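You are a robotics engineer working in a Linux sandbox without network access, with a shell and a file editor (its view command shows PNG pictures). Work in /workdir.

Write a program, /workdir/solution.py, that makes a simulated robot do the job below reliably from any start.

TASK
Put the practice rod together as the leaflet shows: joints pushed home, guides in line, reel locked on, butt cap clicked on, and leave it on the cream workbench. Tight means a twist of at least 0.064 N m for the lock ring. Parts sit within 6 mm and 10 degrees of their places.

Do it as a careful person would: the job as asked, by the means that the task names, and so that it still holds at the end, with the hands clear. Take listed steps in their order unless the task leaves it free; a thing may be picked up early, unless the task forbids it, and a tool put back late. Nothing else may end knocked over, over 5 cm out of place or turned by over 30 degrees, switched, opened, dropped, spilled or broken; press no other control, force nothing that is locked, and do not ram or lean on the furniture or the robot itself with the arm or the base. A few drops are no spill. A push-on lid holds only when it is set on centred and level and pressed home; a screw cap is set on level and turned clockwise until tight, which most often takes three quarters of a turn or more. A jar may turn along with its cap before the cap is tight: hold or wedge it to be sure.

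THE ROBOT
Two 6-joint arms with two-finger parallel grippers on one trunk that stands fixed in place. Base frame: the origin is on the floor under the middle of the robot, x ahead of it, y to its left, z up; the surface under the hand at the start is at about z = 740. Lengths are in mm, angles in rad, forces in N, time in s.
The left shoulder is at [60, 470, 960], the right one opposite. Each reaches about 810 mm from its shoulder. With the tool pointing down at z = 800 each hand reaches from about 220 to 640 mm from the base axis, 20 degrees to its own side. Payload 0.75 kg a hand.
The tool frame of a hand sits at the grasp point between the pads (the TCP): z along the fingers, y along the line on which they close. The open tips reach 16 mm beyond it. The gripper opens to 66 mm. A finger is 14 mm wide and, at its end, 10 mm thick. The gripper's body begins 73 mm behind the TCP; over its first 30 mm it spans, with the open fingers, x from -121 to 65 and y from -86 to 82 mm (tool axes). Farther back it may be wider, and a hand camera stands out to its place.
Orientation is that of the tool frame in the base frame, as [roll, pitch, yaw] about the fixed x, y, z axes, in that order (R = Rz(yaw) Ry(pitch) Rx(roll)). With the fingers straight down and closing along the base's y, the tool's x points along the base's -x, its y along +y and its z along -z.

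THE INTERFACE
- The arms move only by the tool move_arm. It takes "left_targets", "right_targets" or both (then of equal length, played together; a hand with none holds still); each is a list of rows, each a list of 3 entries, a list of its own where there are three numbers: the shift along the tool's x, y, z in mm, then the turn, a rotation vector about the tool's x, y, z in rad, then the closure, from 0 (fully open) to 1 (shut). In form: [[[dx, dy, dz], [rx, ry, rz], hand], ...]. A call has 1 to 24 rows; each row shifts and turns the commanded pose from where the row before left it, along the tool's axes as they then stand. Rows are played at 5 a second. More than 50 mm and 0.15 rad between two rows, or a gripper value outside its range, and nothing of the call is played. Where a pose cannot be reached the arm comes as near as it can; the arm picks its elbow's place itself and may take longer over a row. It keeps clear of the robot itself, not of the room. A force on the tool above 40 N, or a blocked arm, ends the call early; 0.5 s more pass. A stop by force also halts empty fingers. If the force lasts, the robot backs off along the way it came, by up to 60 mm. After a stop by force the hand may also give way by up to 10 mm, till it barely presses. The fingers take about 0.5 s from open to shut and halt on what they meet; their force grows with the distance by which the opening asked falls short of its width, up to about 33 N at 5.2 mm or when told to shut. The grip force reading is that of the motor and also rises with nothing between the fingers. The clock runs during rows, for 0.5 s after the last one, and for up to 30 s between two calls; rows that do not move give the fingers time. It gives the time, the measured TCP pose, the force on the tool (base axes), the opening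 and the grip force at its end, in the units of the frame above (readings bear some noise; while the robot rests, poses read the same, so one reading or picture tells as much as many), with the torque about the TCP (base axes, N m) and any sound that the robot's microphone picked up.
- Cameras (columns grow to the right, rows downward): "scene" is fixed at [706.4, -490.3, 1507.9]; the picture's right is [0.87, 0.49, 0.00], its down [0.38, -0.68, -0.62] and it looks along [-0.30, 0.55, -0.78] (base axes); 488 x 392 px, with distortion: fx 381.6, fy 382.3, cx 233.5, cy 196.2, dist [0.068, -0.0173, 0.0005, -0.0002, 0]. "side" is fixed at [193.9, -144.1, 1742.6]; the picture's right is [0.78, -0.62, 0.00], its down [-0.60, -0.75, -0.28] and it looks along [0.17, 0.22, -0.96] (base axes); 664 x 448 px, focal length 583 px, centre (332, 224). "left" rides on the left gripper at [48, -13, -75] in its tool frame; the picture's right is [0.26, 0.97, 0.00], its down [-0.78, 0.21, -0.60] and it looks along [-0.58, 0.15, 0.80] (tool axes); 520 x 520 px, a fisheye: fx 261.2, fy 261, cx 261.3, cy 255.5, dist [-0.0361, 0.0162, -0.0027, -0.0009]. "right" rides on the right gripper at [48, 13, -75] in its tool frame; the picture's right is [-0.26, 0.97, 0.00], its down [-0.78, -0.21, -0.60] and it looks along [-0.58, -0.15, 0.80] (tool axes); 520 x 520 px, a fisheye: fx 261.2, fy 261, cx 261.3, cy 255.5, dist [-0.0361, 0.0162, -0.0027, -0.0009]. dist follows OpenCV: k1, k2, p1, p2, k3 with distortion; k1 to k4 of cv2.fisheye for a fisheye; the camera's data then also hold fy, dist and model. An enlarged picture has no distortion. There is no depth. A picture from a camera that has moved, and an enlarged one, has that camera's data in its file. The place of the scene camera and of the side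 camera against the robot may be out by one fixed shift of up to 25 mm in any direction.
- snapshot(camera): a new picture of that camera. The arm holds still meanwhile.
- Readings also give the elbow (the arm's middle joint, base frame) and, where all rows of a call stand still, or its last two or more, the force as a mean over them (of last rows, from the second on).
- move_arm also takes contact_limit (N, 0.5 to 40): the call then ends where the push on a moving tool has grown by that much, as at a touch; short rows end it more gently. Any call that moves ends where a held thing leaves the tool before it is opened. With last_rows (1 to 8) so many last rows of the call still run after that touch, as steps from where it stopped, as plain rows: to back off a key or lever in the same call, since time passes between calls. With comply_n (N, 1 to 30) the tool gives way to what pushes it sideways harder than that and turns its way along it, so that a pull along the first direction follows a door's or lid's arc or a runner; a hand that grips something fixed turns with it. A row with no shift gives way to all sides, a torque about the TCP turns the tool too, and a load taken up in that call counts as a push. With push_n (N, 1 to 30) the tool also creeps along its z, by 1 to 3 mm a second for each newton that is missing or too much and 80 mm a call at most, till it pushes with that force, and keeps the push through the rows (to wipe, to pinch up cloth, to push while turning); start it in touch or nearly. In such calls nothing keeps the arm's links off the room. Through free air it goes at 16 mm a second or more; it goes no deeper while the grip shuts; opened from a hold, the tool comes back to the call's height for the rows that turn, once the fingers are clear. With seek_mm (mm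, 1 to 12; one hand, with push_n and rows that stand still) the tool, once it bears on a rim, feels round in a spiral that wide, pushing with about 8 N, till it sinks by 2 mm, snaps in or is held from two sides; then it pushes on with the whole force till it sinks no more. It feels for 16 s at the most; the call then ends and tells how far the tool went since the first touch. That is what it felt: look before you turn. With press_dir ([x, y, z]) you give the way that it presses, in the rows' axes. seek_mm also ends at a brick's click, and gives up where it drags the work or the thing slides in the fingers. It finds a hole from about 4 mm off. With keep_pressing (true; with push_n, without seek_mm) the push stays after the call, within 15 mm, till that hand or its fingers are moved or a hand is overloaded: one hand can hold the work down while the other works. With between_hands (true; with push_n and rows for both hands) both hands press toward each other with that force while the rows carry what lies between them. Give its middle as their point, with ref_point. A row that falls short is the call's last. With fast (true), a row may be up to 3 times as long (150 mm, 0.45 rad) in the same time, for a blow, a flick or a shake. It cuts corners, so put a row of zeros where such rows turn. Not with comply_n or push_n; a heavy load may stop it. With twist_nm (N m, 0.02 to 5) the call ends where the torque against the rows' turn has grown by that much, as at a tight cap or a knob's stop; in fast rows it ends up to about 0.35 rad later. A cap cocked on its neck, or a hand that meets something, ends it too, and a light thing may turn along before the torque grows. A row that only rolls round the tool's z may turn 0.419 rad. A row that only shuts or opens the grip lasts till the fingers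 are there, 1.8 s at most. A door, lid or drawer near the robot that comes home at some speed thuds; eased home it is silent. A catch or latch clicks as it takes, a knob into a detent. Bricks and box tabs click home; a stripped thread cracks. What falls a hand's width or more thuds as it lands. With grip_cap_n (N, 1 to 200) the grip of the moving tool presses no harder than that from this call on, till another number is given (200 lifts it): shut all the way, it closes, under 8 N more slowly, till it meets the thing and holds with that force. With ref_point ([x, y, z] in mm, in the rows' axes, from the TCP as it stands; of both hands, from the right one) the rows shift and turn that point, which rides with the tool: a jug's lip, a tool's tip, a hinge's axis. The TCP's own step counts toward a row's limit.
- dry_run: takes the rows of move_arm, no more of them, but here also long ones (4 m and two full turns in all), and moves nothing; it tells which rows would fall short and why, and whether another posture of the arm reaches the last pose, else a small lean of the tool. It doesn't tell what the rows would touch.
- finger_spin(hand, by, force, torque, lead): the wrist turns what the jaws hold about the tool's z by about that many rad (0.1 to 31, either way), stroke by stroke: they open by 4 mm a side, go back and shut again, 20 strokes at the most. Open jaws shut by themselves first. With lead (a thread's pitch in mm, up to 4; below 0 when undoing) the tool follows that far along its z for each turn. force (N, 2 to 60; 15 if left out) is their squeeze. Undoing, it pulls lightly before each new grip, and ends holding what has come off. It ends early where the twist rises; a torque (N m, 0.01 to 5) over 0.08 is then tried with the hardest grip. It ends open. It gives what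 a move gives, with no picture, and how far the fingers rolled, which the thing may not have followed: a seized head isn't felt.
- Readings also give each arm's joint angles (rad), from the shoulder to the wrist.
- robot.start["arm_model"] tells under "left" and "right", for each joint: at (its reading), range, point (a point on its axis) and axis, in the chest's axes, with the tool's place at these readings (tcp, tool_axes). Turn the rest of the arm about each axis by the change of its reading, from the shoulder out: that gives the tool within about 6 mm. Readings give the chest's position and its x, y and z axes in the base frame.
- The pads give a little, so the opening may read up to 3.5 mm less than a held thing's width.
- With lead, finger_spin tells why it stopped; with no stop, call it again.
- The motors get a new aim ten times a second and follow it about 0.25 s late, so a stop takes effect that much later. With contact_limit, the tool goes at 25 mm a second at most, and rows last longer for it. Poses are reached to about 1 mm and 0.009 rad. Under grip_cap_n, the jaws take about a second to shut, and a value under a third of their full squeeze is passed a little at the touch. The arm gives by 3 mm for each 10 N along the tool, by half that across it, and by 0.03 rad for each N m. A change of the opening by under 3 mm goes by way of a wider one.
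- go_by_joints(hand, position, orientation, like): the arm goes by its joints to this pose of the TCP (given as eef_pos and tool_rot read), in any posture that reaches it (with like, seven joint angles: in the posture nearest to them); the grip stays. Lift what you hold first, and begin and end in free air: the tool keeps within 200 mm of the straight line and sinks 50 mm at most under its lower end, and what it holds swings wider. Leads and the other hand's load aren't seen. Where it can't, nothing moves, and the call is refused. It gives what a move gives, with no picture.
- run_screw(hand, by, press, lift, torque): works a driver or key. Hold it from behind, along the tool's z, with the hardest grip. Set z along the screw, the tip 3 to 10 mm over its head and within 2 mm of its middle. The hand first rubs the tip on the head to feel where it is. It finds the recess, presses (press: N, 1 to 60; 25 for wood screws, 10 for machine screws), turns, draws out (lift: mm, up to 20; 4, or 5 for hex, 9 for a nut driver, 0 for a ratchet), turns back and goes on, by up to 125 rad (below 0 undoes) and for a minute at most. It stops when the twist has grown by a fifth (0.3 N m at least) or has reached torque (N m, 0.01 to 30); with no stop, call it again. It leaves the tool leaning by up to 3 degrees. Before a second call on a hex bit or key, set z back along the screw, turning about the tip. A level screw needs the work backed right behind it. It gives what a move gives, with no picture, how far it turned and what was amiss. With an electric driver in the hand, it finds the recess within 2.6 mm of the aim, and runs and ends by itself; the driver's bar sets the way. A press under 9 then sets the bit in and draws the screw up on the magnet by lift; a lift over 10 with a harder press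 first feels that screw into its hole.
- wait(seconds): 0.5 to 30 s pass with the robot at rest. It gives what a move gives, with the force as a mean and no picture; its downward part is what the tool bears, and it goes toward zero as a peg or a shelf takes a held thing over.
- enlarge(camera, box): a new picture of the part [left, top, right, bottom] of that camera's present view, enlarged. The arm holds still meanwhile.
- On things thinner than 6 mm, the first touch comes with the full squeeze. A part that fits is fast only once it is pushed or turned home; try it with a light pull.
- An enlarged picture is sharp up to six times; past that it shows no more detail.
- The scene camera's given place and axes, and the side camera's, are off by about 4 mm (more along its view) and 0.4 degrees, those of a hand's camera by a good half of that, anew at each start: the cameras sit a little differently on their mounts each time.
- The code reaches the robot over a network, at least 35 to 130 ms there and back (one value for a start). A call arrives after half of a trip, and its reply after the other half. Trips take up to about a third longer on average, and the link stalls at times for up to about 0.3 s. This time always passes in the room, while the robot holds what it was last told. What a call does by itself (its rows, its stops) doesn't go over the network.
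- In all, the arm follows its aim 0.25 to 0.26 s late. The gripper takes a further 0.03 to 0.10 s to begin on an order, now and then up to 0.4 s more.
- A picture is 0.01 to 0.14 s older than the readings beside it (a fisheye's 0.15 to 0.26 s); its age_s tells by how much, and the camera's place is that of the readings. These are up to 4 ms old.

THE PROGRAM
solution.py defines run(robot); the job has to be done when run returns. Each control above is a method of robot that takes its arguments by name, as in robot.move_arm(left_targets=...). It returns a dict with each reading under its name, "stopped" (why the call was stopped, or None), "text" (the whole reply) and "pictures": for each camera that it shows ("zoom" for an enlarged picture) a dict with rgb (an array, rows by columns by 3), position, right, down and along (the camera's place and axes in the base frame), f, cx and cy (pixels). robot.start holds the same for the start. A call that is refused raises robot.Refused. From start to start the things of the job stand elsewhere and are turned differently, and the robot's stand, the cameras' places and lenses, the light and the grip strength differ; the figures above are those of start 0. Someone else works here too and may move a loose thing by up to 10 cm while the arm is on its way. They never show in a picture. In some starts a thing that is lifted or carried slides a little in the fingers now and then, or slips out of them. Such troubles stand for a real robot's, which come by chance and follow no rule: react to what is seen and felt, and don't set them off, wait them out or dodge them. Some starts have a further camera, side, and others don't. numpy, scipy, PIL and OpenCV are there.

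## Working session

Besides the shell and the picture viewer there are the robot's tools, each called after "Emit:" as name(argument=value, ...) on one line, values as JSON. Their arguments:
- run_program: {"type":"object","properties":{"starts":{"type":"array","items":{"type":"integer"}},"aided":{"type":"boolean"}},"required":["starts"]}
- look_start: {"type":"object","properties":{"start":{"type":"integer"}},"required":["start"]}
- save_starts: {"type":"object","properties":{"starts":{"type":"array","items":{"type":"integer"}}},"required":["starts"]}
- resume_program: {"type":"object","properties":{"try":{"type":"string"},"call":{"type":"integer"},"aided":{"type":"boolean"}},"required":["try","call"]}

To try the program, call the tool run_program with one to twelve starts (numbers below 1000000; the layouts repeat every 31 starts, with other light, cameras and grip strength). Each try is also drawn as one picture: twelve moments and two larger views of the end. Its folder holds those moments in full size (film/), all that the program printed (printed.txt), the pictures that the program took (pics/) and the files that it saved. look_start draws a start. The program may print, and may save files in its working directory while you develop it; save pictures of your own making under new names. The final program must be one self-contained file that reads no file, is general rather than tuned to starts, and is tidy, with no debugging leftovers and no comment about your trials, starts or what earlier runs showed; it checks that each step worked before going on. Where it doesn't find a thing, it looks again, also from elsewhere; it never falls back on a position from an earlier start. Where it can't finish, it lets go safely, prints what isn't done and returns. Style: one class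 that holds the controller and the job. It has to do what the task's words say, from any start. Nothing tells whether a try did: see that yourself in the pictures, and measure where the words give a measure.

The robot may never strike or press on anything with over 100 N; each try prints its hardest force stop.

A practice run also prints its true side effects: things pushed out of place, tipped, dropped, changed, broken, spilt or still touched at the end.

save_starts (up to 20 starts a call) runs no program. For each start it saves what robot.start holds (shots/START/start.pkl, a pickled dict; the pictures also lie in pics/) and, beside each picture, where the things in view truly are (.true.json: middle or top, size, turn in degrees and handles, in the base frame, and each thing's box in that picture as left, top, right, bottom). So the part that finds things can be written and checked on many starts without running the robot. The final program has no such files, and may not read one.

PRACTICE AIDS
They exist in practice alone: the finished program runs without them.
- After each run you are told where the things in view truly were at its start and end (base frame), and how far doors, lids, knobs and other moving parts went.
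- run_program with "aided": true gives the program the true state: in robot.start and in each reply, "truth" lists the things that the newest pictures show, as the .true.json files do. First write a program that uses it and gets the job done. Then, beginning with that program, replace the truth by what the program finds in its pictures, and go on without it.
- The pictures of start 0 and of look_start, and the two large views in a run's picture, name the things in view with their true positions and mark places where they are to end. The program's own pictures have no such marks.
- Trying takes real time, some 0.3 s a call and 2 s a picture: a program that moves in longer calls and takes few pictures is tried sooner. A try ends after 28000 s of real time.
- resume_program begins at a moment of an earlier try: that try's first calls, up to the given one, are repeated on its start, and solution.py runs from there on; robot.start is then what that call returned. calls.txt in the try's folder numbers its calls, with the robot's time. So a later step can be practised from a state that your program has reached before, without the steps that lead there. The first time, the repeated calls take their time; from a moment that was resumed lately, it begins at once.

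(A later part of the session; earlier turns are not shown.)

```bash
cd /workdir; cat src/g_job.py
```

```text
    # ------------------------------------------------------------ holding

    def carried(self, hand):
        return self.tool(hand) @ self.held[hand].H

    def grip_frame(self, hand):
        """The axes about which a held part can slide and swing between the pads."""
        T = self.tool(hand)
        x = (self.carried(hand) if self.held[hand].name in ORDER else T)[:3, 0]
        return pose(axes_xz(x, T[:3, 2]), at(T, PAD))

    def play_in_grip(self, hand):
        """By how much a held part usually shifts and turns along the axes of the grip."""
        return np.array((1, 0.4, 1.5, 0.1, 2, 0.5) if self.held[hand].name in ORDER else (1, 0.4, 1, 0.7, 1.5, 0.7))

    def holds(self, hand, rolled=0.0):
        """Sees how a part lies in the fingers now, and tells whether it does. Empty fingers are noted as such.

        The part may have been rolled clockwise, as seen from the butt, by up to `rolled`.
        """
        part = self.held[hand]
        if self.width[hand] < 0.8:
            self.held[hand], self.search_near = None, self.tool(hand)[:2, 3]
            return False
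        part.H = centred(part.name, part.H)
        view, shape = self.look(hand), self.shape(part.name)
        found = fit(view, shape, self.carried(hand) @ pose(turn(0, -rolled / 2)), self.grip_frame(hand),
                    (2, 0.8, 2, 2 + rolled / 2 / DEG, 2, 0.7), self.screens(), widths=(1, 2.2, 4, 8), enough=0.75)
        H = inv(self.tool(hand)) @ found.T
        off = at(H, CORE.get(part.name, grip_place(H) * X)) - PAD
        log('hold', hand, part.name, found.merit, found.colour, int(found.count), 'at', at(inv(H), PAD), 'off', off, 'dir', H[:3, 0], 'g', grip_roll(H) / DEG, 'w', self.width[hand], view=view, shape=shape, T=found.T)
        if found.merit < MERIT[part.name] - 0.17 or abs(off[1]) > 8 or norm(off) > 18 or self.width[hand] < 0.6 * part.width - 1:
            return False
        part.H = H
        return True

    def check_hold(self, hand, rolled=0.0):
        name = self.held[hand].name
        if not self.holds(hand, rolled):
            raise Setback(f'the {name} part has slipped in the {hand} hand')

    def take(self, hand, name, T):
        """Shuts the fingers on a part that stands at T."""
        H = inv(self.tool(hand)) @ T
        log('   before closing', at(inv(H), PAD), 'g', grip_roll(H) / DEG)
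        self.grip(hand, 0, 4)
        if self.width[hand] < 0.8:
            raise Setback(f'the {hand} hand missed the {name} part')
        self.held[hand] = Bag(name=name, H=centred(name, H), width=self.width[hand])

    def withdraw(self):
        """Takes the working hand back by the way out that was noted; if it holds nothing, it opens first."""
        (hand, *shifts), self.way_out = self.way_out, None
        if not self.held[hand] and self.closure[hand] == 1:
            self.grip(hand, min(66, self.width[hand] + 26))
        for d in shifts:
            self.nudge(hand, d, step=6 if self.held[hand] else 12)

    def let_go(self, hand):
        """Leaves what a hand holds on the bench."""
        self.held[hand], self.way_out = None, (hand, 75 * Z)
        self.withdraw()

    def part_with(self, hand):
        """While both hands hold the rod, takes the strain out of the arms and lets one hand go."""
        self.held[hand], self.way_out = None, (hand, -55 * self.tool(hand)[:3, 2])
        self.relax(*HANDS)
        self.withdraw()

    def clutter(self, name):
        """Balls that cover what lies on the bench, but for one part."""
        return np.vstack([at4(T, BULK[other]) for other, T in self.place.items() if other != name])

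    def best_grip(self, hand, name, T, carrying=False):
        """The best way for a hand to pick a part up at T, with its cost; for carrying it far, a leaning one."""
        back, clutter, best = max(self.room.back, T[0, 3] + 50), self.clutter(name), Bag(cost=np.inf)
        for cost, grip in grips(name, name in self.strays, name == 'butt' and name in self.rod and hand == 'left'):
            G = grip(T)
            if all(posture(hand, shift(0, 0, up) @ G, 0.06) is not None for up in (0, 90)):
                B = at4(G, hand_balls(hand, OPENING[name]))
                cost += 5 * max(0, (B[:, 3] - leaflet_clearance(B, back)).max()) - 100 * carrying * norm(G[:2, 2])
                if name in self.strays or name in FITTINGS:
                    cost += 3 * max(0, -apart(B, clutter))
                best = Bag(cost=cost, grip=grip) if cost < best.cost else best
        return best

    def pick(self, hand, name):
        """Lifts a part off the bench."""
        T = self.place[name]
        best = self.best_grip(hand, name, T, name in FITTINGS and hand != PICKER[name])
        if best.cost == np.inf:
            del self.place[name]
            raise Setback(f'the {name} part is out of reach')
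        grip = best.grip
        core = CORE.get(name, grip_place(inv(grip(T)) @ T) * X)
        turns = np.array({'reel': (1, 12, 1), 'ring': (0.01, 1, 1), 'cap': (0.01, 1, 1)}.get(name, (4, 1.5, 1.5)))
        log('PICK', hand, name, T[:3, 3], 'cost', float(best.cost), 'z', grip(T)[:3, 2])
        self.closure[hand] = 0.0
        self.travel(hand, self.reach(hand, shift(0, 0, 72) @ grip(T), 1))
        T = self.see(hand, name, T, (5, 5, 5, *turns), T @ shift(core))
        self.closure[hand], self.way_out = 1 - OPENING[name] / 66, (hand, 65 * Z)
        self.move({hand: shift(0, 0, 34 if name == 'reel' else 22) @ grip(T)}, step=10)
        sag = (self.planned(hand) - self.tool(hand))[2, 3]
        for attempt in range(3):
            T = self.place[name] = self.see(hand, name, T, (2, 2, 2, *turns / 2.5), T @ shift(core))
            off = (grip(T) - self.tool(hand))[:3, 3]
            log('   off', off)
            if abs(off[:2] @ self.tool(hand)[:2, 1]) < (1 if name == 'reel' else 3):
                break
            self.nudge(hand, 0.8 * off * [1, 1, 0], step=4)
        self.move({hand: shift(0, 0, off[2]) @ self.planned(hand) if name == 'reel' else shift(0, 0, sag) @ grip(T)}, step=6)
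        self.search_near = at(self.place.pop(name), core)[:2]
        self.take(hand, name, T)
        self.way_out = None
        self.nudge(hand, 25 * Z, step=8, rest=0)
        self.nudge(hand, 65 * Z)
        if not self.holds(hand):
            if self.held[hand]:
                self.nudge(hand, -84 * Z, step=10)
                self.let_go(hand)
            raise Setback(f'the {name} part has slipped in the {hand} hand')

    def free_place(self, hand):
        """A pose on the bench for what a hand holds: clear of all else, and where it is easily picked up again."""
        part, room = self.held[hand], self.room
        load, clutter = at4(inv(part.H), self.load(hand)), self.clutter(part.name)
        length, middle = np.ptp(load[:, 0]), (load[:, 0].max() + load[:, 0].min()) / 2
        if part.name in ORDER:
            roll, height = grip_roll(part.H), 13 + 3 * ('reel' in self.fitted)
            roll += np.clip(np.copysign(np.pi / 2, roll) - roll, -0.5, 0.5)
            lie = pose(turn(1, -0.012 * (length > BUTT)) @ axes_xz(X, -Z) @ turn(0, -roll), (-middle, 0, height))
        else:
            lie = shift(0, 0, lying(part.name)[0]) @ lying(part.name)[1][0]
        sway, places = min(np.pi, (450 / max(length, 1)) ** 2), []
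        low, high = (room.edge + 30, room.right + length / 2, -sway), (600, room.left - length / 2, sway)
        for (x, y, yaw), end in product(self.dice.uniform(low, high, (2500, 3)), (-1, 1)):
            T = pose(turn(2, yaw + end * np.pi / 2), (x, y, BENCH)) @ lie
            G = T @ inv(part.H)
            if all(posture(hand, shift(0, 0, up) @ G, 0.08) is not None for up in (0, 95)):
                B, body = at4(T, load), at4(G, hand_balls(hand, OPENING[part.name]))
                inside = np.min([B[:, 0] - room.edge - 15, room.back - 30 - B[:, 0], room.left - B[:, 1], B[:, 1] - room.right] - B[:, 3])
                free = min(45, inside + 12, apart(B, clutter), 30 + apart(body, clutter), 30 + room_clearance(body[8:], room))
                places.append(Bag(T=T, cost=-3 * free + self.dice.random()))
        if not places:
            raise Setback(f'there is no place to put the {part.name} part')
        places = sorted(places, key=lambda place: place.cost)[:120]
        for place in places if self.next_part() else ():
            place.cost += min(200, self.best_grip(PICKER[part.name], part.name, place.T).cost)
        log('free place', *[(round(p.cost), p.T[:3, 3].round(), p.T[:2, 0]) for p in sorted(places, key=lambda place: place.cost)[:1]], len(places))
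        return min(places, key=lambda place: place.cost).T

    def put_down(self, hand):
        """Lays what a hand holds on a free place of the bench, and sees that it lies there."""
        part, T = self.held[hand], self.free_place(hand)
        above = shift(0, 0, 95) @ spin(0.04 * np.cross(Z, T[:3, 0]) * (part.name in self.rod), T[:3, 3]) @ T
        self.make_way(OTHER[hand], at4(T @ inv(part.H), self.load(hand)))
        if len(self.rod) > 3 and part.name in self.rod:
            self.park(OTHER[hand], STOW)
        self.travel(hand, self.reach(hand, above @ inv(part.H), 1))
        self.way_out = hand, 60 * Z
        for up in (36, 14):
            if not self.holds(hand) and not self.held[hand]:
                raise Setback(f'the {part.name} part has slipped out of the {hand} hand')
            self.move({hand: shift(0, 0, up) @ T @ inv(part.H)}, step=6, swing=0.02)
        state(self, 'near', [hand])
        with suppress(Setback):
            self.nudge(hand, (np.clip(T[2, 3] - self.carried(hand)[2, 3], -25, 0) - 7) * Z, step=2, contact_limit=10)
        state(self, 'down', [hand])
        self.relax(hand)
        self.nudge(hand, 1.5 * Z)
        state(self, 'eased', [hand])
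        self.holds(hand)
        T, self.search_near = self.tool(hand) @ part.H, self.tool(hand)[:2, 3]
        self.strays.add(part.name)
        self.let_go(hand)
        spread = (4, 4, 4, 10, 1.5, 1.5) if part.name in ORDER else (3, 3, 3, 1.5, 1.5, 1.5)
        self.place[part.name] = self.see(hand, part.name, T, spread, T @ shift(CORE.get(part.name, 100 * X)))
        self.laid_down = not self.next_part()

    def hand_over(self, giver, wanted):
        """The other hand takes the upright rod, as near to a wanted grip as the giver's hand allows."""
        taker, part, name = OTHER[giver], self.held[giver], wanted.name
        onward = shift(PITCH * (ORDER.index(name) - ORDER.index(part.name)), 0, 0)
        taken = grip_place(part.H @ onward)
        s = taken + np.copysign(max(55, abs(wanted.s - taken)), wanted.s - taken)
        if abs(wanted.s - taken) < 40:
            if len(self.rod) < 3:
                return self.put_down(giver)
            s = taken - 60
        roll = aside(wanted.roll, grip_roll(part.H), 105 * DEG * (abs(s - taken) < 140))
        log('OVER', taker, name, float(s), roll / DEG)

        def grip_at(T, u):
            return grasp(T, s, T[:3, :3] @ turn(0, roll + wanted.play * u) @ Z, wanted.side, (10 + 5 * wanted.side) * DEG)

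        def scene(u):
            G, H = grip_at(np.eye(4), u), inv(part.H @ onward)
            close = apart(*[at4(T, hand_balls(h, 20))[8:] for h, T in ((giver, H), (taker, G))])
            return {giver: [H, H @ shift(0, 0, -60), H], taker: [G @ shift(0, 0, -45), G]}, u * u + (max(0, 15 - close) / 3) ** 2

        staged = self.stage(scene, (s + taken) / 2, -Z, [('right', LAYING)] * (taker == 'right' and not self.next_part()))
        self.travel(giver, staged[giver])
        self.check_hold(giver)
        self.closure[taker] = 1 - (50 if name == 'butt' else 40) / 66
        T, u = self.carried(giver) @ onward, staged['u']
        self.travel(taker, self.reach(taker, grip_at(T, u) @ shift(0, 0, -45), np.sign(staged[taker][4])), False)
        T = self.see(taker, name, T, (4, 4, 4, 3, 2, 2), T @ shift(s, 0, 0))
        self.way_out = taker, -45 * self.tool(taker)[:3, 2]
        self.move({taker: grip_at(T, u) @ shift(0, 0, -16)}, step=8)
        T = self.see(taker, name, T, (2, 2, 2, 2, 1, 1), T @ shift(s, 0, 0))
        self.move({taker: grip_at(T, u)}, step=5)
        self.take(taker, name, T)
        self.part_with(giver)
        self.check_hold(taker)

    # ------------------------------------------------------------ joining

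    def relate(self, holder, points, doubt, eyes=HANDS):
        """Sees two held parts together, and learns by what skew the worker's pose differs from its reading."""
        worker = OTHER[holder]
        skew = {holder: np.eye(4), worker: self.skew}
        shape = {h: self.shape(self.held[h].name, 0, ['ring']) for h in HANDS}
        place = {h: skew[h] @ self.carried(h) for h in HANDS}
        frame = {h: skew[h] @ self.grip_frame(h) for h in HANDS}
        points = np.vstack([at(place[holder], points[0]), at(place[worker], points[1])])
        views = {h: self.look(h, at(inv(skew[h]), points)) for h in eyes}
        for h in eyes:
            views[h].T = skew[h] @ views[h].T
        around = [(skew[h] @ self.tool(h), fingers(self.width[h])) for h in HANDS]
        around += [(place[holder] @ SEATED, SHAPES['reel'])] * ('reel' in self.fitted)
        screens = {h: around + [(place[OTHER[h]], shape[OTHER[h]])] for h in HANDS}
        slide = {h: nudger(frame[h], np.multiply(self.play_in_grip(h), h in eyes)) for h in HANDS}
        T = {**place, **{h: fit(views[h], shape[h], place[h], frame[h], 0.7 * self.play_in_grip(h), screens[h], 1.2, (1, 3)).T
                         for h in eyes}}

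        def sighting(eye, h):
            def poses(z):
                z = np.pad(z, ((0, 0), (0, 18 - z.shape[1])))
                M = slide[h](z[:, 6:12] if h == holder else z[:, 12:]) @ T[h]
                return M if h == eye else arm(z[:, :6]) @ M if h == worker else inv(arm(z[:, :6])) @ M

            return views[eye], shape[h], poses, screens[h]

        own, other, tried = [sighting(h, h) for h in eyes], [sighting(h, OTHER[h]) for h in eyes], []
        for wider, tint in [(0, 0), *product((1, 3, 6), (1, 0))]:
            arm = nudger(shift(points.mean(0)), np.array([1, 1, 1, 0.4, 0.4, 0.4]) * doubt * max(1, wider))
            z, found = polish(own + other, np.r_[hunt(other, 1.2, tint) if wider else np.zeros(6), np.zeros(12)], 1.2)
            met = [f.edges * (f.count > 8) * min(1, f.count / (0.8 * first.count + 1))
                   for f, first in zip(found, tried[0].found if tried else found)]
            tried.append(Bag(merit=np.mean(met) - 0.004 * wider, least=min(met), found=found, skew=arm(z[None, :6])[0]))
            if wider and not tint and best_fit(tried).least > 0.77:
                break
        best = best_fit(tried)
        log('relate', np.array([f.edges for f in best.found]), [int(f.count) for f in best.found], np.array([t.merit for t in tried]))
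        for i, h in enumerate(eyes): log(view=views[h], shape=shape[h], T=best.found[i].T, more=[(shape[OTHER[h]], best.found[i + len(eyes)].T)])
        if best.least < 0.4 or best.merit < 0.62:
            raise Setback('the two parts are not seen together')
        self.skew = best.skew @ self.skew
        for h, f in zip(eyes, best.found):
            self.held[h].H = inv(skew[h] @ self.tool(h)) @ f.T
            views[h].T = best.skew @ views[h].T if h == worker else views[h].T
        return views

    def relation(self, holder):
        """The pose of the worker's part in the frame of the holder's."""
        return inv(self.carried(holder)) @ self.skew @ self.carried(OTHER[holder])

    def sight_joint(self, holder, doubt=1):
        """Sees how spigot and ferrule stand to each other, with the roll taken from the dots."""
        worker = OTHER[holder]
        views = self.relate(holder, ([168 * X], [34 * X]), doubt)
        for h, s, T, slide in ((holder, 173.4, self.carried(holder), 2), (worker, 29.8, self.skew @ self.carried(worker), 6)):
            part = self.held[h]
            dots = (find_dot(views[eye], part.name, T, s, slide) for eye in (holder, worker))
            dot = next((dot for dot in dots if dot is not None), None)
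            if dot is not None:
                part.H, part.dotted = part.H @ pose(turn(0, dot[1])), True
                if abs(dot[1]) > 20 * DEG:
                    raise Setback(f'the {part.name} part has rolled in the {h} hand')
                if h == worker and T[:3, 0] @ (T[:3, 3] - at(self.carried(holder), 190 * X)) < 0:
                    self.skew = shift(dot[0] * T[:3, 0]) @ self.skew
        M = self.relation(holder)
        log('   joint', M[:3, 3] - LENGTH * X, rotvec(M[:3, :3]) / DEG)
        return M

    def aimed(self, holder, goal, share=1.0):
        """The worker's pose that takes its part, by a share of the way, to `goal` in the frame of the holder's part."""
        A, M = inv(self.skew) @ self.carried(holder), self.relation(holder)
        return A @ between(M, goal, share) @ inv(M) @ inv(A) @ self.planned(OTHER[holder])

    def onward(self, holder, d):
        """The worker's planned pose, shifted by d in the axes of the holder's part."""
        return shift((inv(self.skew) @ self.carried(holder))[:3, :3] @ d) @ self.planned(OTHER[holder])

    def line_up(self, holder, goal, run_up, sight, doubt, tip=0):
        """Brings the worker's part to `goal`, till `sight()` finds it there within `doubt` (mm and degrees).

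        Friction makes a joint's place depend on its way there, so each joint always comes from the side
        from which it comes on the stroke that follows: from `run_up`.
        """
        worker, sides = OTHER[holder], None
        for attempt in range(10):
            G = self.aimed(holder, goal, 0.75 if attempt else 1)
            q = self.reach(worker, G)
            back = self.reach(worker, self.onward(holder, run_up) @ inv(self.planned(worker)) @ G) - q
            sides = np.sign(back) if sides is None else sides
            self.move({worker: q + sides * np.maximum(abs(back), 0.012)}, step=8, rest=0)
            self.move({worker: q}, step=5)
            error = gap(goal @ shift(tip, 0, 0), sight() @ shift(tip, 0, 0)) * [1, 1, 1, 1 / DEG, 1 / DEG, 1 / DEG]
            if norm(error / doubt) < 1 + 0.08 * attempt:
                return
        raise Setback(f'the {self.held[worker].name} part does not come into line')

    def approach(self, holder, staged, waiting, near, *way_out):
        """Takes the holder to its stage, and the worker by way of a waiting pose till its part is at `near`.

        The poses and the shifts of the way out are in the frame of the holder's part.
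        """
        worker = OTHER[holder]
        self.travel(holder, staged[holder])
        self.check_hold(holder)
        self.travel(worker, self.reach(worker, self.carried(holder) @ waiting, np.sign(staged[worker][4])), False)
        if self.held[worker]:
            self.check_hold(worker)
        self.skew, self.way_out = np.eye(4), (worker, *[self.carried(holder)[:3, :3] @ d for d in way_out])
        self.move({worker: self.carried(holder) @ near @ inv(self.held[worker].H if self.held[worker] else GRIP)}, step=8)

    def join(self, holder):
        """Pushes the spigot of the worker's part home in the ferrule of the holder's, dots in line."""
        worker = OTHER[holder]
        a, b = self.held[holder], self.held[worker]
        poses = {holder: [inv(a.H), inv(a.H) @ shift(0, 0, -70), shift(6, 0, 0) @ inv(a.H)],
                 worker: [shift(LENGTH + 45, 0, 0) @ inv(b.H), shift(PITCH - 12, 0, 0) @ inv(b.H)]}
        self.approach(holder, self.stage(lambda u: (poses, u * u), LENGTH, -Z), poses[worker][0], shift(LENGTH + 11, 0, 0), 45 * X)
        a.dotted = b.dotted = False
        self.sight_joint(holder, 4)

        def in_line(s):
            return pose(turn(0, -0.6 * self.twist), s * X)

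        for attempt in range(4):
            self.line_up(holder, in_line(LENGTH + 4.5), 13 * X, lambda: self.sight_joint(holder), (4, 1.3, 1.3, 4, 3, 3))
            if b.name == 'butt' and not b.dotted:
                sides = [unit(at(inv(self.carried(worker)), self.eye(h)[:3, 3])[1:]) for h in HANDS]
                b.H = b.H @ pose(turn(0, np.arctan2(*np.sum(sides, 0) * [1, -1])))
                raise Setback('the dot of the butt part is turned away from both cameras')
            if not (a.dotted and b.dotted):
                raise Setback(f'the dots of the {a.name} and {b.name} parts are not both seen')
            before = self.plan[worker]
            self.move({worker: self.onward(holder, (LENGTH - 7 - self.relation(holder)[0, 3]) * X)}, step=3)
            M = self.sight_joint(holder)
            if norm(M[1:3, 3]) < 1.5 and M[0, 3] < LENGTH - 2.5:
                break
            log('MISSED')
            self.move({worker: before}, step=5)
            self.sight_joint(holder, 1.5)
        else:
            raise Setback(f'the {b.name} spigot does not find its ferrule')
        clicks = self.clicks
        for depth in (14, 15.5, 17, 17.5):
            self.move({worker: self.aimed(holder, in_line(LENGTH - depth), 0.9)}, step=3)
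            if abs(gap(self.sight_joint(holder), in_line(0))[3]) < 2.2 * DEG:
                break
        for extra in (8, 12, 16, 20):
            home = self.onward(holder, (PITCH - extra - self.relation(holder)[0, 3]) * X)
            self.move({worker: home, holder: shift(0.4 * extra * self.carried(holder)[:3, 0]) @ self.planned(holder)}, step=4)
            state(self, 'pushed')
            self.relax(holder, worker)
            M = self.sight_joint(holder, 1.5)
            roll = rotvec(M[:3, :3])[0]
            if max(abs(roll), abs(self.twist + roll)) > 7 * DEG:
                raise Setback(f'the dots of the {a.name} and {b.name} parts are out of line')
            if M[0, 3] < PITCH + (1 if self.clicks > clicks else -0.15):
                self.rod.append(b.name)
                self.twist += roll
                return self.part_with(holder)
        raise Setback(f'the {b.name} spigot does not go home')
```

```bash
cd /workdir; cat src/h_fit.py src/i_plan.py
```

```text
    # ------------------------------------------------------ reel, ring, cap

    def sight_reel(self, doubt=1):
        self.relate('left', ([150 * X, 250 * X + 80 * Z], [-TOE * X, TOE * X]), doubt)
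        M = self.relation('left')
        log('   reel', gap(SEATED, M) * S6, 'toe', at(M, -TOE * X) - at(SEATED, -TOE * X))
        return M

    def fit_reel(self):
        """Lays the reel's foot on the seat of the upright rod, and slides its toe under the hood till it clicks."""
        butt, reel = self.held['left'], self.held['right']
        poses = {'left': [inv(butt.H)],
                 'right': [shift(20, 0, 35) @ SEATED @ inv(reel.H), shift(-15, 0, -5) @ SEATED @ inv(reel.H),
                           SEATED @ inv(reel.H) @ shift(0, 0, -70)]}
        self.approach('left', self.stage(lambda u: (poses, u * u), 190, -Z), poses['right'][0], shift(16, 0, 12) @ SEATED,
                      14 * X + 2 * Z, 6 * X + 25 * Z)
        self.sight_reel(4)
        for sideways in (1.5, 2.1, 0.8, 1.5, -0.2, 2.8):
            self.line_up('left', shift(9, sideways, 1) @ SEATED, 13 * X + 3 * Z, self.sight_reel, (4, 0.8, 1.5, 2.5, 1.5, 3), -TOE)
            before, clicks = self.plan['right'], self.clicks
            self.move({'right': self.onward('left', (SEATED[0, 3] - self.relation('left')[0, 3]) * X - 3 * Z)}, step=3)
            for push in range(8):
                short = 0 if self.clicks > clicks else self.sight_reel(1.3)[0, 3] - SEATED[0, 3]
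                if self.clicks > clicks or push > 1 and short > 5:
                    break
                self.move({'right': self.onward('left', -5 * X - Z * (push < 1))}, step=3)
            if self.clicks > clicks or short < 0.5:
                self.fitted['reel'] = SEATED
                return self.part_with('right')
            log('REEL BLOCKED')
            self.move({'right': before}, step=5)
            self.sight_reel(1.5)
        raise Setback('the reel does not click under the hood')

    def sight_end(self, doubt=1):
        self.relate('left', ([200 * X, BUTT * X, *(LOCKED * X + AROUND)], AROUND), doubt, ['right'])
        M = self.relation('left')
        log('   end', M[:3, 3], 'dir', M[1:3, 0] / DEG)
        return M

    def coaxial(self, s):
        """The right hand's ring or cap on the rod's axis, its mouth at s, rolled as it is."""
        return pose(axes_xz(X, self.relation('left')[:3, 2]), s * X)

    def face_end(self, name):
        """Brings the right hand, with the ring or the cap or empty, in front of the butt's end."""
        butt, H = self.held['left'], self.held['right'].H if self.held['right'] else GRIP

        def scene(u):
            stops = ((336, H), (245, H), (240, GRIP if name == 'ring' else H))
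            return {'left': [inv(butt.H)], 'right': [pose(turn(0, 2 * u), s * X) @ inv(M) for s, M in stops]}, 0

        staged = self.stage(scene, 230, unit([0, -1, -0.3]))
        self.approach('left', staged, scene(staged['u'])[0]['right'][0], pose(turn(0, 2 * staged['u']), 333 * X), 60 * X)

    def thread_on(self, name):
        """Leads the ring or the cap over the end of the butt."""
        self.face_end(name)
        self.sight_end(4)
        for attempt in range(4):
            self.line_up('left', self.coaxial(BUTT + 6), 13 * X, self.sight_end, (4, 1.2, 1.2, 90, 2.5, 2.5))
            before = self.plan['right']
            self.move({'right': self.onward('left', (BUTT - 10 - self.relation('left')[0, 3]) * X)}, step=3)
            M = self.sight_end()
            if M[0, 3] < BUTT - 2.5 and norm(M[1:3, 3]) < 3:
                return
            log('END MISSED')
            self.move({'right': before}, step=5)
            self.sight_end(1.5)
        raise Setback(f'the {name} does not go over the end of the butt')

    def roll(self, hand, by, step, **options):
        """Rolls a hand about its own axis. Tells whether that was stopped."""
        count = int(np.ceil(abs(by) / step))
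        row = [[0, 0, 0], [0, 0, by / count], self.closure[hand]]
        self.note(self.robot.move_arm(**{hand + '_targets': [row] * count}, **options))
        self.aim[hand], self.plan[hand] = (q + by * np.eye(6)[5] for q in (self.aim[hand], self.plan[hand]))
        log('   roll', by, self.joints[hand][5], bool(self.reply['stopped']), 'Mz %.3f' % (self.reply[hand + '_moment'] @ self.tool(hand)[:3, 2]))
        if self.reply['stopped']:
            self.aim[hand][5], self.plan[hand][5] = self.joints[hand][5], self.angles(hand)[5]
        return bool(self.reply['stopped'])

    def sight_ring(self, doubt=1):
        """Sees how far the ring has run down the thread, and where the rod stands from the right hand."""
        T, ring, seat = inv(self.skew) @ self.carried('left'), self.fitted['ring'], SHAPES['butt'][:1]
        frame, screens = T @ ring, self.screens() + [(T @ SEATED, SHAPES['reel'])]
        view, shape = self.look('right', at(frame, np.vstack([AROUND, 35 * X, -45 * X]))), seat + placed(SHAPES['ring'], ring)
        seen = fit(view, shape, T, frame, np.array([2.5, 2.5, 2.5, 0.01, 1.5, 1.5]) * doubt, screens, 1.2, (1, 2, 4), 0.85)
        if seen.merit < 0.62:
            log('   ring?', seen.merit, view=view, shape=shape, T=seen.T)
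            raise Setback('the ring is not seen on the rod')
        moved, slid = nudger(seen.T @ ring, (1, 1, 1, 0.01, 0.5, 0.5)), nudger(np.eye(4), (1.5, 0, 0, 0, 0, 0))
        z, found = polish([(view, seat, lambda z: moved(z[:, :6]) @ seen.T, screens + [(seen.T @ ring, SHAPES['ring'])]),
                           (view, SHAPES['ring'], lambda z: moved(z[:, :6]) @ seen.T @ ring @ slid(z[:, [6] * 6]),
                            screens + [(seen.T, seat)])], np.zeros(7), 1.2)
        self.skew = self.carried('left') @ inv(found[0].T)
        self.fitted['ring'] = shift(np.clip(ring[0, 3] + z[6], LOCKED - 0.5, THREAD + 1), 0, 0)
        log('   ring', ring[0, 3], ring[0, 3] + 1.5 * z[6], seen.merit, found[0].edges, found[1].edges, view=view, shape=seat, T=found[0].T, more=[(SHAPES['ring'], found[1].T)])
        return found[1].T

    def face_ring(self, distance=0, doubt=1):
        """Brings the right wrist in line with the ring on the rod."""
        for attempt in range(5):
            ring, tool = self.sight_ring(1 if attempt else doubt), self.tool('right')
            goal = pose(axes_xz(ring[:3, 0], -tool[:3, 0]), at(ring, distance * X)) @ inv(GRIP)
            off = gap(tool, goal)
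            log('   off', off * S6)
            if norm(off[:3]) > 2 or norm(off[3:]) > 4 * DEG:
                self.move({'right': between(tool, goal, 0.85) @ inv(tool) @ self.planned('right')}, step=5, swing=0.05)
            if norm(off[:3]) < 4 and norm(off[3:]) < 6 * DEG:
                return
        raise Setback('the right hand does not come in line with the ring')

    def regrip_ring(self):
        """Rolls the open fingers back, and takes the ring anew."""
        self.face_ring()
        self.roll('right', -2.5 - self.plan['right'][5], 0.4)
        self.face_ring()
        self.grip('right', 0, 4)

    def turn_ring(self, by):
        """Turns the ring on. Gives the twist that the wrist feels then, and by how much the rod has turned along.

        A long turn stops where the twist grows; a short one doesn't, since such a stop turns the ring back a little.
        """
        before, roll = self.joints['right'][5], grip_roll(self.held['left'].H)
        stopped = self.roll('right', by, 0.2, twist_nm=0.1) if by > NOTCH else self.roll('right', by, 0.08)
        twist = -self.reply['right_moment'] @ self.tool('right')[:3, 2]
        self.check_hold('left', NOTCH)
        along = wrap(grip_roll(self.held['left'].H) - roll)
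        self.fitted['ring'] = shift(self.fitted['ring'][0, 3] - LEAD * (self.joints['right'][5] - before - along), 0, 0)
        return Bag(stopped=stopped, twist=twist, along=along)

    def release_ring(self):
        self.grip('right', 44, 4)
        if abs(self.aim['right'] - self.joints['right'])[5] > 0.04:
            self.aim['right'][5], self.plan['right'][5] = self.joints['right'][5], self.angles('right')[5]

    def fit_ring(self):
        """Sets the ring on the thread of the reel seat, and tightens it."""
        self.thread_on('ring')
        for s in (258, THREAD - 2, THREAD - 5):
            self.move({'right': self.aimed('left', self.coaxial(s), 0.9)}, step=4)
            seen = self.sight_end()[0, 3]
            if seen < THREAD + 1.2:
                break
        if seen > THREAD + 4:
            raise Setback('the ring does not reach the thread')
        self.move({'right': self.aimed('left', shift(-3, 0, 0) @ self.relation('left') @ pose(turn(0, -0.5)))}, step=4)
        self.held['right'], self.fitted['ring'] = None, shift(THREAD, 0, 0)
        self.release_ring()
        self.tighten_ring()

    def return_to_ring(self):
        self.closure['right'] = 1 - OPENING['ring'] / 66
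        self.face_end('ring')
        self.face_ring(38, 2)
        self.tighten_ring()

    def tighten_ring(self):
        """Screws the ring over the heel of the reel's foot, at last by notches, till it is tight.

        Then the wrist feels the twist, and the rod turns along in the other hand or the fingers slide on the ring.
        """
        wary = stiff = 0
        for stroke in range(12):
            self.regrip_ring()
            while self.plan['right'][5] < 2.6:
                left = (self.fitted['ring'][0, 3] - LOCKED) / LEAD
                felt = self.turn_ring(NOTCH if wary > 0 else max(NOTCH, min(left - 2.5, 2.8 - self.plan['right'][5])))
                wary, stiff = 5 if felt.stopped else wary - 1, (stiff + 1) * (felt.twist > 0.1)
                if left < 5 and felt.twist > TIGHT and (felt.along > 0.36 * NOTCH or stiff > 10):
                    self.fitted['ring'], self.locked = shift(LOCKED, 0, 0), True
                    break
                if felt.along > 0.7 * NOTCH:
                    self.release_ring()
                    raise Setback('the rod turns along with the lock ring before that is tight')
            self.release_ring()
            if self.locked:
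                return self.withdraw()
        raise Setback('the lock ring does not get tight')

    def fit_cap(self):
        """Presses the cap on till it clicks."""
        self.thread_on('cap')
        clicks = self.clicks
        for push in range(9):
            counter = shift(2 * self.carried('left')[:3, 0]) @ self.planned('left')
            self.move({'right': self.onward('left', -4 * X), 'left': counter}, step=3)
            if self.clicks > clicks:
                self.fitted['cap'] = shift(CAPPED, 0, 0)
                return self.part_with('right')
            if norm(self.sight_end(1.5)[1:3, 3]) > 3.5:
                break
        raise Setback('the cap does not click on')

    # ------------------------------------------------------------ the job

    def missing(self):
        return [name for name in (*ORDER, *FITTINGS) if name not in self.rod and name not in self.fitted]

    def next_part(self):
        return 'ring' if 'ring' in self.fitted and not self.locked else next(iter(self.missing()), None)

    def holder(self):
        return next((h for h in HANDS if self.held[h] and self.held[h].name in self.rod), None)

    def has(self, wanted):
        """Whether the rod is held about as wanted."""
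        part = self.held[wanted.hand]
        return bool(part and part.name == wanted.name and part.H[0, 0] * wanted.side > 0
                    and abs(grip_place(part.H) - wanted.s) < (18 if part.name == 'butt' else 11)
                    and at(part.H, grip_place(part.H) * X)[2] < PAD[2] + 7
                    and abs(wrap(grip_roll(part.H) - wanted.roll)) < 20 * DEG + 1.5 * wanted.play)

    def step(self):
        """Does the next thing that the job needs, from however things stand."""
        if not self.calibrated:
            return self.calibrate()
        name, last, holder = self.next_part(), self.rod[-1], self.holder()
        wanted, spare = HOLDS[last][::1 if name else -1]
        ready, passed = self.has(wanted) and not self.start_afresh, wanted if holder == spare.hand else spare
        for hand, part in self.held.items():
            if part and hand != holder:
                if not ready or part.name != name or name in ORDER and grip_place(part.H) > 95:
                    return self.put_down(hand)
                return self.join(holder) if name in ORDER else getattr(self, 'fit_' + name)()
        lost = [part for part in [last] * (not holder) + self.missing() if part not in self.place]
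        if lost:
            return self.find(lost)
        for part in self.missing():
            if self.best_grip(PICKER[part], part, self.place[part]).cost > 190:
                if holder != OTHER[PICKER[part]]:
                    return self.pick(OTHER[PICKER[part]], part)
                if part == name:
                    return self.hand_over(holder, passed)
        if not holder:
            costs = {h: self.best_grip(h, last, self.place[last]).cost + 200 * (h != PICKER[last]) for h in HANDS}
            return self.pick(min(costs, key=costs.get), last)
        if not ready:
            self.start_afresh = False
            return self.hand_over(holder, passed)
        if not name:
            return self.put_down(holder)
        return self.return_to_ring() if name in self.fitted else self.pick(OTHER[holder], name)

    def regroup(self):
        """After a setback: parts the hands, and sees what they still hold. What cannot be made out is put down."""
        if self.way_out:
            self.withdraw()
        for hand in HANDS:
            if self.held[hand] and not self.holds(hand) and self.held[hand]:
                self.park(hand)
                if not self.holds(hand) and self.held[hand]:
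                    self.put_down(hand)

    def clear_hands(self):
        """Puts down whatever is still held, and parks the arms."""
        for hand in sorted(HANDS, key=lambda h: h == self.holder()):
            if self.held[hand]:
                self.put_down(hand)
        for hand in HANDS:
            self.park(hand, STOW)

    def attempt(self, action):
        """Does something after getting over the last setback, if there was one. Tells whether it went well."""
        try:
            if self.setback:
                self.regroup()
            self.setback = None
            action()
        except (Setback, self.robot.Refused, ValueError, cv2.error) as trouble:
            self.setback, self.failures = str(trouble), self.failures + 1
            self.start_afresh = self.failures % 4 == 0
            log('SETBACK', self.failures, trouble, trace(trouble))
        return not self.setback

    def build(self):
        for _ in range(150):
            if self.laid_down or self.failures > 14:
                break
            before = self.calibrated, self.next_part()
            self.attempt(self.step)
            if before != (self.calibrated, self.next_part()):
                self.failures, self.start_afresh = 0, False
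                log('DONE', before[1], self.robot.n)
        reason = self.setback
        cleared = any(self.attempt(self.clear_hands) for _ in range(4))
        undone = [f'the {name} part is not fitted' for name in self.missing()] + [what for what, done in (
            ('the lock ring is not tight', self.locked), ('the rod is not laid on the bench', self.laid_down),
            ('the hands are not clear', cleared)) if not done]
        print(f'Not done: {"; ".join(undone)}. Last trouble: {reason}.' if undone else 'The rod is put together and lies on the bench.')


def run(robot):
    RodBuilder(robot).build()
```

```bash
cd /workdir; cat src/d_arm.py src/f_see.py
```

```text
# ---------------------------------------------------------------- the arms

HANDS = ('left', 'right')
OTHER = {'left': 'right', 'right': 'left'}
SIDE = {'left': 1, 'right': -1}
SHOULDER = {h: np.array([60, 470 * SIDE[h], 960.0]) for h in HANDS}
SENSE = {h: np.array([-SIDE[h], 1, 1, -SIDE[h], 1, -SIDE[h]]) for h in HANDS}
UPPER, FORE, WRIST, KINK = 305.85, 300.0, 199.75, 0.19595
LIMITS = np.array([(-3.05, 3.05), (-1.81, 1.22), (0.04, 3.10), (-3.05, 3.05), (-1.83, 2.19), (-3.05, 3.05)])
WEIGHT = np.array([3, 3, 2.5, 1, 1, 0.6])
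PAD = np.array([3.3, 0, 5.0])


def links(hand, q):
    """Elbow, wrist and tool pose at the joint angles q."""
    base = turn(2, q[0])
    elbow = SHOULDER[hand] + UPPER * (base @ turn(1, q[1] + KINK))[:, 2]
    fore = base @ turn(1, q[1] + q[2] - np.pi / 2)
    wrist = elbow + FORE * fore[:, 0]
    R = fore @ turn(0, q[3]) @ turn(1, q[4]) @ turn(0, q[5]) @ turn(1, np.pi / 2)
    return elbow, wrist, pose(R, wrist + WRIST * R[:, 2])


def forward(hand, q):
    return links(hand, q)[2]


def leeway(q):
    """How far each joint is from its limits, and the wrist from lying straight."""
    return np.r_[np.minimum(q - LIMITS[:, 0], LIMITS[:, 1] - q), abs(q[4]) - 0.2]


def posture(hand, T, margin=0.0, bend=1):
    """The joint angles that put the tool at T, the wrist bent down (1) or up (-1); None if there are none."""
    w = T[:3, 3] - WRIST * T[:3, 2] - SHOULDER[hand]
    d = norm(w)
    if not 60 < d < UPPER + FORE - 2 - 100 * margin:
        return None
    q0 = np.arctan2(w[1], w[0])
    q1 = np.arccos(w[2] / d) - np.arccos((UPPER ** 2 + d * d - FORE ** 2) / (2 * UPPER * d)) - KINK
    q2 = np.pi + KINK - np.arccos((UPPER ** 2 + FORE ** 2 - d * d) / (2 * UPPER * FORE))
    M = (turn(2, q0) @ turn(1, q1 + q2 - np.pi / 2)).T @ T[:3, :3]
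    q3, q4 = np.arctan2(bend * M[1, 2], -bend * M[2, 2]), bend * np.arccos(np.clip(M[0, 2], -1, 1))
    N = (turn(0, q3) @ turn(1, q4)).T @ M
    q = np.array([q0, q1, q2, q3, q4, np.arctan2(N[1, 0], -N[2, 0])])
    return q if leeway(q).min() > margin else None


def gap(A, B):
    """Shift and turn that lead from pose A to pose B, in the outer frame's axes."""
    return np.r_[B[:3, 3] - A[:3, 3], rotvec(B[:3, :3] @ A[:3, :3].T)]


def between(A, B, t):
    d = t * gap(A, B)
    return pose(rot(d[3:]) @ A[:3, :3], A[:3, 3] + d[:3])


def grasp(part, s, way, facing, tilt=0.0, pad=PAD):
    """The tool pose that holds a rod part at s, reaching in along `way`.

    The hand's camera lies toward the butt (facing 1) or toward the tip (-1); the fingers
    lean that way by `tilt`.
    """
    R = axes_xz(facing * part[:3, 0], way) @ turn(1, tilt)
    return pose(R, at(part, s * X) - R @ pad)


CORE = {'reel': HUB + 4 * Y, 'ring': 15 * X, 'cap': 16 * X}
NEAR_END = {'red': 78, 'yellow': 78, 'green': 58, 'blue': 58, 'white': 58, 'butt': 68}
OPENING = {**dict.fromkeys(SECTIONS, 28), 'butt': 42, 'reel': 66, 'ring': 44, 'cap': 44}
GRIP = pose(axes_xz(-Z, -X), (PAD[2] + 15) * Z)


def grasp_from_above(name, part, yaw, lean):
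    """The tool pose that holds the lying reel, or the standing ring or cap."""
    R = axes_xz(turn(2, yaw) @ -part[:3, 2] * [1, 1, 0], -Z) @ turn(1, lean)
    return pose(R, at(part, CORE[name]) - R @ (PAD * [name == 'reel', 0, 1]))


def grips(name, stray, by_middle):
    """The ways to pick a part up, each with its cost; each gives the tool's pose from the part's.

    A stray section may lie on the bare bench or across another, so it is taken with the fingertips.
    """
    if name in FITTINGS:
        yaws = range(-30, 31, 15) if name == 'reel' else range(-90, 91, 30)
        return [(abs(lean) + abs(yaw) / 25, partial(grasp_from_above, name, yaw=yaw * DEG, lean=lean * DEG))
                for lean in range(-30, 31, 5) for yaw in yaws]
    places = [(0, NEAR_END[name], {'red': 0, 'yellow': 22}.get(name, 20))] + [(32, 78, 15)] * (name == 'red')
    places = places * (not by_middle) + [(120, s, tilt) for s in (110, 130, 150) for tilt in (-15, 0, 15)] * (stray or name == 'butt')
    pad = PAD + 5 * Z * (stray and name != 'butt')
    return [(cost + abs(lean) + 30 * (abs(lean) > 30),
             lambda T, s=s, tilt=tilt, lean=lean: grasp(T, s, rot(T[:3, 0] * lean * DEG) @ -Z, -1, tilt * DEG, pad))
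            for cost, s, tilt in places for lean in range(-40, 41, 5)]


def centred(name, H):
    """A part's pose in the hand once the pads have pressed it into the plane between them."""
    core = CORE.get(name, grip_place(H) * X)
    axis = H[:3, int(name == 'reel')]
    return shift(0, -at(H, core)[1], 0) @ spin(np.cross(axis, axis * [1, 0, 1]), at(H, core)) @ H


def grip_place(H):
    """Where along a rod part a hand holds it."""
    return at(inv(H), PAD)[0]


def grip_roll(H):
    """From which side a hand holds a rod part: 0 with the guides turned away from it."""
    return np.arctan2(-H[2, 1], H[2, 2])


FINGER_BALLS = np.array([(3, side * y, z, r) for side in (-1, 1)
                         for y, z, r in ((2, 10, 7), (6, -3, 12), (12, -22, 18), (24, -48, 26))], float)
HAND_BALLS = np.array([(0, y, -88, 34 - abs(y) / 8) for y in (-62, -31, 0, 31, 62)] + [
    (50, -13, -80, 18), (-92, 0, -96, 33), (-50, 0, -105, 24), (0, 0, -125, 42), (0, 0, -162, 48)])
ALONG_ARM = np.linspace(0, 1, 7)[:, None]


def at4(T, B):
    """Balls (x, y, z, radius), moved by T."""
    B = np.reshape(B, (-1, 4))
    return np.column_stack([at(T, B[:, :3]), B[:, 3]])


def hand_balls(hand, width):
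    """Balls that cover the fingers (the first eight) and the rest of a hand, in the tool's frame."""
    return np.vstack([FINGER_BALLS + np.sign(FINGER_BALLS) * [0, width / 2, 0, 0], HAND_BALLS * [1, SIDE[hand], 1, 1]])


def balls(hand, q, width, load=()):
    """Balls that cover a hand, its arm, and what it holds."""
    elbow, wrist, T = links(hand, q)
    arm = np.vstack([np.r_[a, ra] + ALONG_ARM * np.r_[b - a, rb - ra]
                     for a, b, ra, rb in ((wrist, elbow, 48, 42), (elbow, SHOULDER[hand], 55, 60))])
    return at4(T, hand_balls(hand, width)), arm, at4(T, load)


def apart(a, b):
    """The least distance between two sets of balls."""
    if not len(a) or not len(b):
        return 1e3
    return (cdist(a[:, :3], b[:, :3]) - a[:, 3:] - b[:, 3]).min()


def leaflet_clearance(B, back):
    """How far each ball's middle is from the leaflet, which leans away from a foot behind `back`."""
    return np.maximum((back - B[:, 0] + 0.45 * (B[:, 2] - BENCH)) * 0.91, B[:, 2] - 1010)


def room_clearance(B, room):
    """How far balls stay from the bench's things, the robot's deck and mast, the leaflet, the shelf and the next benches."""
    x, y, z, r = B.T
    deck = np.hypot(np.maximum(x - 195, 0), np.maximum(z - 832, 0))
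    mast = np.maximum(x - 120, 1400 - z)
    leaflet = leaflet_clearance(B, room.back)
    shelf = np.maximum(room.edge + 335 - x, 1660 - z)
    beside = np.maximum(np.minimum(room.left - y, y - room.right), z - 1020)
    return (np.min([z - 780, deck, mast, leaflet, shelf, beside, room.edge + 640 - x], 0) - r).min()


BULK = {**{name: np.array([(s, 0, 0, 9) for s in np.linspace(0, LENGTH, 11)]) for name in SECTIONS},
        'butt': np.array([(s, 0, 0, 12) for s in np.linspace(0, BUTT, 16)]),
        'reel': np.array([(0, 3, 43, 34), (-22, 0, 2, 10), (22, 0, 2, 10), (0, 22, 43, 22)], float),
        'ring': np.array([(8, 0, 0, 16.0)]), 'cap': np.array([(10, 0, 0, 15.0)]),
        'rest': np.array([(x, y, -38, 20.0) for x in np.linspace(-95, 95, 7) for y in np.linspace(-82, 82, 7)] +
                         [(x, y, -6, 10) for x in (-60, 60) for y in np.linspace(-80, 80, 11)]),
        'cradle': np.array([(x, y, -38, 20.0) for x in np.linspace(68, 188, 6) for y in (-14, 14)] +
                           [(x, y, -8, 9) for x in (83, 173) for y in (-16, 0, 16)])}

    # ------------------------------------------------------------- seeing

    def eye(self, hand):
        return self.tool(hand) @ self.mount[hand]

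    def look(self, hand, points=None):
        """A picture from a hand's camera: the whole of it, or the part about some points."""
        if points is not None:
            uv = project(make_view(self.lens[hand], self.eye(hand)), np.array(points))
            half = max(44, np.ptp(uv, axis=0).max() / 2 + 12)
            if half < 130:
                u, v = np.clip((uv.min(0) + uv.max(0)) / 2, half, 520 - half)
                box = [float(x) for x in (u - half, v - half, u + half, v + half)]
                return make_view(self.robot.enlarge(camera=hand, box=box)['pictures']['zoom'], self.eye(hand))
        return make_view(self.robot.snapshot(camera=hand)['pictures'][hand], self.eye(hand))

    def screens(self):
        return [(self.tool(h), fingers(self.width[h])) for h in HANDS]

    def shape(self, name, neighbours=1, fittings=FITTINGS):
        """A part together with its neighbours in the rod, and with what is fitted to it."""
        if name not in self.rod:
            return SHAPES[name]
        k = self.rod.index(name)
        parts = {other: shift(PITCH * (i - k), 0, 0) for i, other in enumerate(self.rod) if abs(i - k) <= neighbours}
        parts.update({other: T for other, T in self.fitted.items() if other in fittings and name == 'butt'})
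        return [solid for other, T in parts.items() for solid in placed(SHAPES[other], T)]

    def see(self, hand, name, T, spread, frame):
        """Looks at a part that is expected at T, and gives its pose."""
        view, shape = self.look(hand), self.shape(name)
        found = fit(view, shape, T, frame, spread, self.screens(), widths=(1, 2.2, 4), enough=max(0.78, MERIT[name] + 0.05))
        log('see', hand, name, found.merit, found.colour, int(found.count), gap(frame, found.T @ inv(T) @ frame) * S6, view=view, shape=shape, T=found.T)
        if found.merit < MERIT[name] or name in self.place and not rightly_coloured(view, name, found.T, self.screens()):
            if self.place.pop(name, None) is not None:
                self.search_near = frame[:2, 3]
            raise Setback(f'the {name} part is not where it was')
        return found.T

    def lookouts(self):
        """Postures in which a free hand sees the bench, patch by patch, from where the search begins."""
        patches = [np.r_[self.dice.normal((x, y), 15), BENCH] for x in (330, 470, 610) for y in range(-500, 501, 200)]
        for P in sorted(patches, key=lambda P: norm(P[:2] - self.search_near)):
            for hand, lean in product(HANDS if P[1] > 0 else HANDS[::-1], (0, 15, 30, 45)):
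                R = level(pose(axes_xz(P - SHOULDER[hand], Z)), 0)[:3, :3] @ turn(1, -lean * DEG) @ DOWN
                q = posture(hand, pose(R, P - 280 * R[:, 2]), 0.08)
                if not self.held[hand] and q is not None and self.clearance(hand, [q])[0, 1] > 10:
                    yield hand, q
                    break

    def spot(self, hand, view, name):
        """Looks closely at the likely places of a thing in a view. Gives its pose, or None."""
        spread = {'rest': (6, 6, 12, 3, 3, 3), 'reel': (4, 4, 4, 2, 2, 10), 'ring': (3, 3, 2, 1, 1, 0.01),
                  'cap': (3, 3, 2, 1, 1, 0.01)}.get(name, (5, 4, 8, 12, 2, 2))
        outline = np.vstack([P for _, P in pattern(name)]) @ np.eye(2, 3)
        for score, seed in scan(view, name):
            if score < {'rest': 0.4, 'ring': 0.75, 'cap': 0.75}.get(name, 0.55):
                break
            zoom = self.look(hand, at(seed, outline))
            found = best_fit(fit(zoom, self.shape(name), seed @ T, seed, spread, self.screens(), 4 if name == 'rest' else 1.5)
                             for T in lying(name)[1])
            log('spot', hand, name, float(score), found.T[:3, 3], name, found.merit, found.colour, view=zoom, shape=self.shape(name), T=found.T)
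            if found.merit > MERIT[name] + 0.06 and rightly_coloured(zoom, name, found.T, self.screens()):
                return found.T

    def find(self, names):
        """Searches the bench till all these things are found. Gives the hand that looked last."""
        for hand, q in self.lookouts():
            self.closure[hand] = 0.0
            self.travel(hand, q)
            view = self.look(hand)
            log('lookout', hand, self.tool(hand)[:3, 3], view=view)
            for name in [name for name in names if name not in self.place]:
                T = self.spot(hand, view, name)
                if T is not None:
                    self.place[name] = T
                    if name in SECTIONS:
                        self.strays.add(name)
                    if name == 'butt' and 'cradle' not in self.place:
                        self.place['cradle'], self.room.back = level(T, RESTING), at(T, BUTT / 2 * X)[0] + 40
            if all(name in self.place for name in names):
                return hand
        raise Setback('not found on the bench: ' + ', '.join(name for name in names if name not in self.place))

    # -------------------------------------------------------- calibrating

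    def find_mount(self, hand):
        """Learns how the camera sits on the hand from where it sees the fingers."""
        view = self.look(hand)
        view.T = MOUNT[hand]
        found = fit(view, finger_outline(self.width[hand]), np.eye(4), shift(view.T[:3, 3]), (2.8, 2.2, 3.2, 0.2, 0.2, 0.2))
        log('mount', hand, found.merit, (inv(found.T) @ MOUNT[hand])[:3, 3])
        if found.merit < 0.7:
            raise Setback(f'the {hand} camera does not show its fingers clearly')
        self.mount[hand] = inv(found.T) @ MOUNT[hand]

    def sight_poses(self, hand, target, count=6):
        """Postures that show a target and together tell the most about the joints' zero errors."""
        dice, choices, screen = self.dice, [], fingers(40)
        while len(choices) < 80:
            R = turn(1, dice.uniform(-1.5, 0.4)) @ turn(0, dice.uniform(-0.5, 0.5)) @ DOWN @ turn(2, dice.uniform(-2, 2))
            T = pose(R, dice.uniform((260, -170, 900), (480, 170, 1040)) + Y * max(0, SIDE[hand]) * 160)
            view, q = make_view({**self.lens[hand], 'rgb': 0}, T @ self.mount[hand]), posture(hand, T, 0.15)
            if (q is not None and abs(q[3]) < 2.2 and unit(view.T[:3, 3] - target)[2] > 0.45
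                    and norm(project(view, target) - view.c) < 160 and self.clearance(hand, [q]).min() > 25
                    and not any(hides(f, self.mount[hand][:3, 3], at(inv(T), [target]))[0] for f in screen)):
                choices.append(q)
        known, chosen = np.eye(6) * 1e-2, []
        gains = [np.column_stack([gap(forward(hand, q), forward(hand, q + d)) * [1, 1, 1, 200, 200, 200]
                                  for d in np.eye(6) * 1e-3]) for q in choices]
        for _ in range(count):
            i = max(range(len(choices)), key=lambda i: np.linalg.slogdet(known + gains[i].T @ gains[i])[1])
            known += gains[i].T @ gains[i]
            gains.pop(i)
            chosen.append(choices.pop(i))
        return sorted(chosen, key=lambda q: q[5])

    def reconcile(self, seen, T):
        """Takes the joints' zero errors, and the rest's pose near T, that best explain how it was seen."""
        def rest(x):
            return level(shift(*x[12:14], 0) @ T @ pose(turn(2, x[14])), RESTING)

        def misfit(x):
            errors = [gap(forward(h, q + x[6 * HANDS.index(h):][:6]), rest(x) @ inv(M)) / [1.5, 1.5, 1.5, 0.007, 0.007, 0.007]
                      for h, q, M in seen]
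            return np.concatenate(errors + [x[:12] / np.tile([0.015, 0.015, 0.015, 0.04, 0.04, 0.04], 2)])

        best = least_squares(misfit, np.r_[self.offset['left'], self.offset['right'], 0, 0, 0], loss='soft_l1', f_scale=2, x_scale='jac')
        for h, offset in zip(HANDS, best.x[:12].reshape(2, 6)):
            self.plan[h], self.offset[h] = self.plan[h] + offset - self.offset[h], offset
        return rest(best.x), np.median(norm(best.fun[:-12].reshape(-1, 6)))

    def calibrate(self):
        """Learns the arms' errors by looking at the section rest from many postures, and where the bench begins."""
        for hand in HANDS:
            self.park(hand)
            self.find_mount(hand)
        self.place.clear()
        hand = self.find(['rest'])
        T = self.place['rest']
        seen, views = [(hand, self.joints[hand], inv(self.tool(hand)) @ T)], []
        corners = [(x, y, 0) for x in (-115, 115) for y in (-90, 90)]
        for hand in (hand, OTHER[hand]):
            T, _ = self.reconcile(seen, T)
            for q in self.sight_poses(hand, T[:3, 3]):
                self.travel(hand, q)
                view = self.look(hand, at(T, corners))
                found = fit(view, SHAPES['rest'], T, view.T, (6, 6, 6, 2, 2, 2), self.screens(), 4, (1, 2, 3))
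                found = fit(view, SHAPES['rest'], found.T, found.T, (4, 4, 4, 3, 3, 3), self.screens(), 4)
                log('cal', hand, found.merit, found.colour, gap(T, found.T) * S6, view=view, shape=SHAPES['rest'], T=found.T)
                if found.merit > 0.62:
                    seen.append((hand, self.joints[hand], inv(self.tool(hand)) @ found.T))
                    T, _ = self.reconcile(seen, T)
            self.park(hand)
            views.append(self.look(hand))
        T, misfit = self.reconcile(seen, T)
        log('offsets', *[self.offset[h] / DEG for h in HANDS], T[:2, 3], np.arctan2(T[1, 0], T[0, 0]) / DEG, 'misfit', misfit, 'edge', front_edge(views))
        if misfit > 4 or min(sum(h == hand for h, *_ in seen) for hand in HANDS) < 4:
            raise Setback('the views of the section rest do not agree')
        self.place = {'rest': T, **{name: T @ slot for name, slot in SLOTS.items()}}
        self.room.edge, self.search_near, self.calibrated = front_edge(views), np.array([500, -130]), True
```

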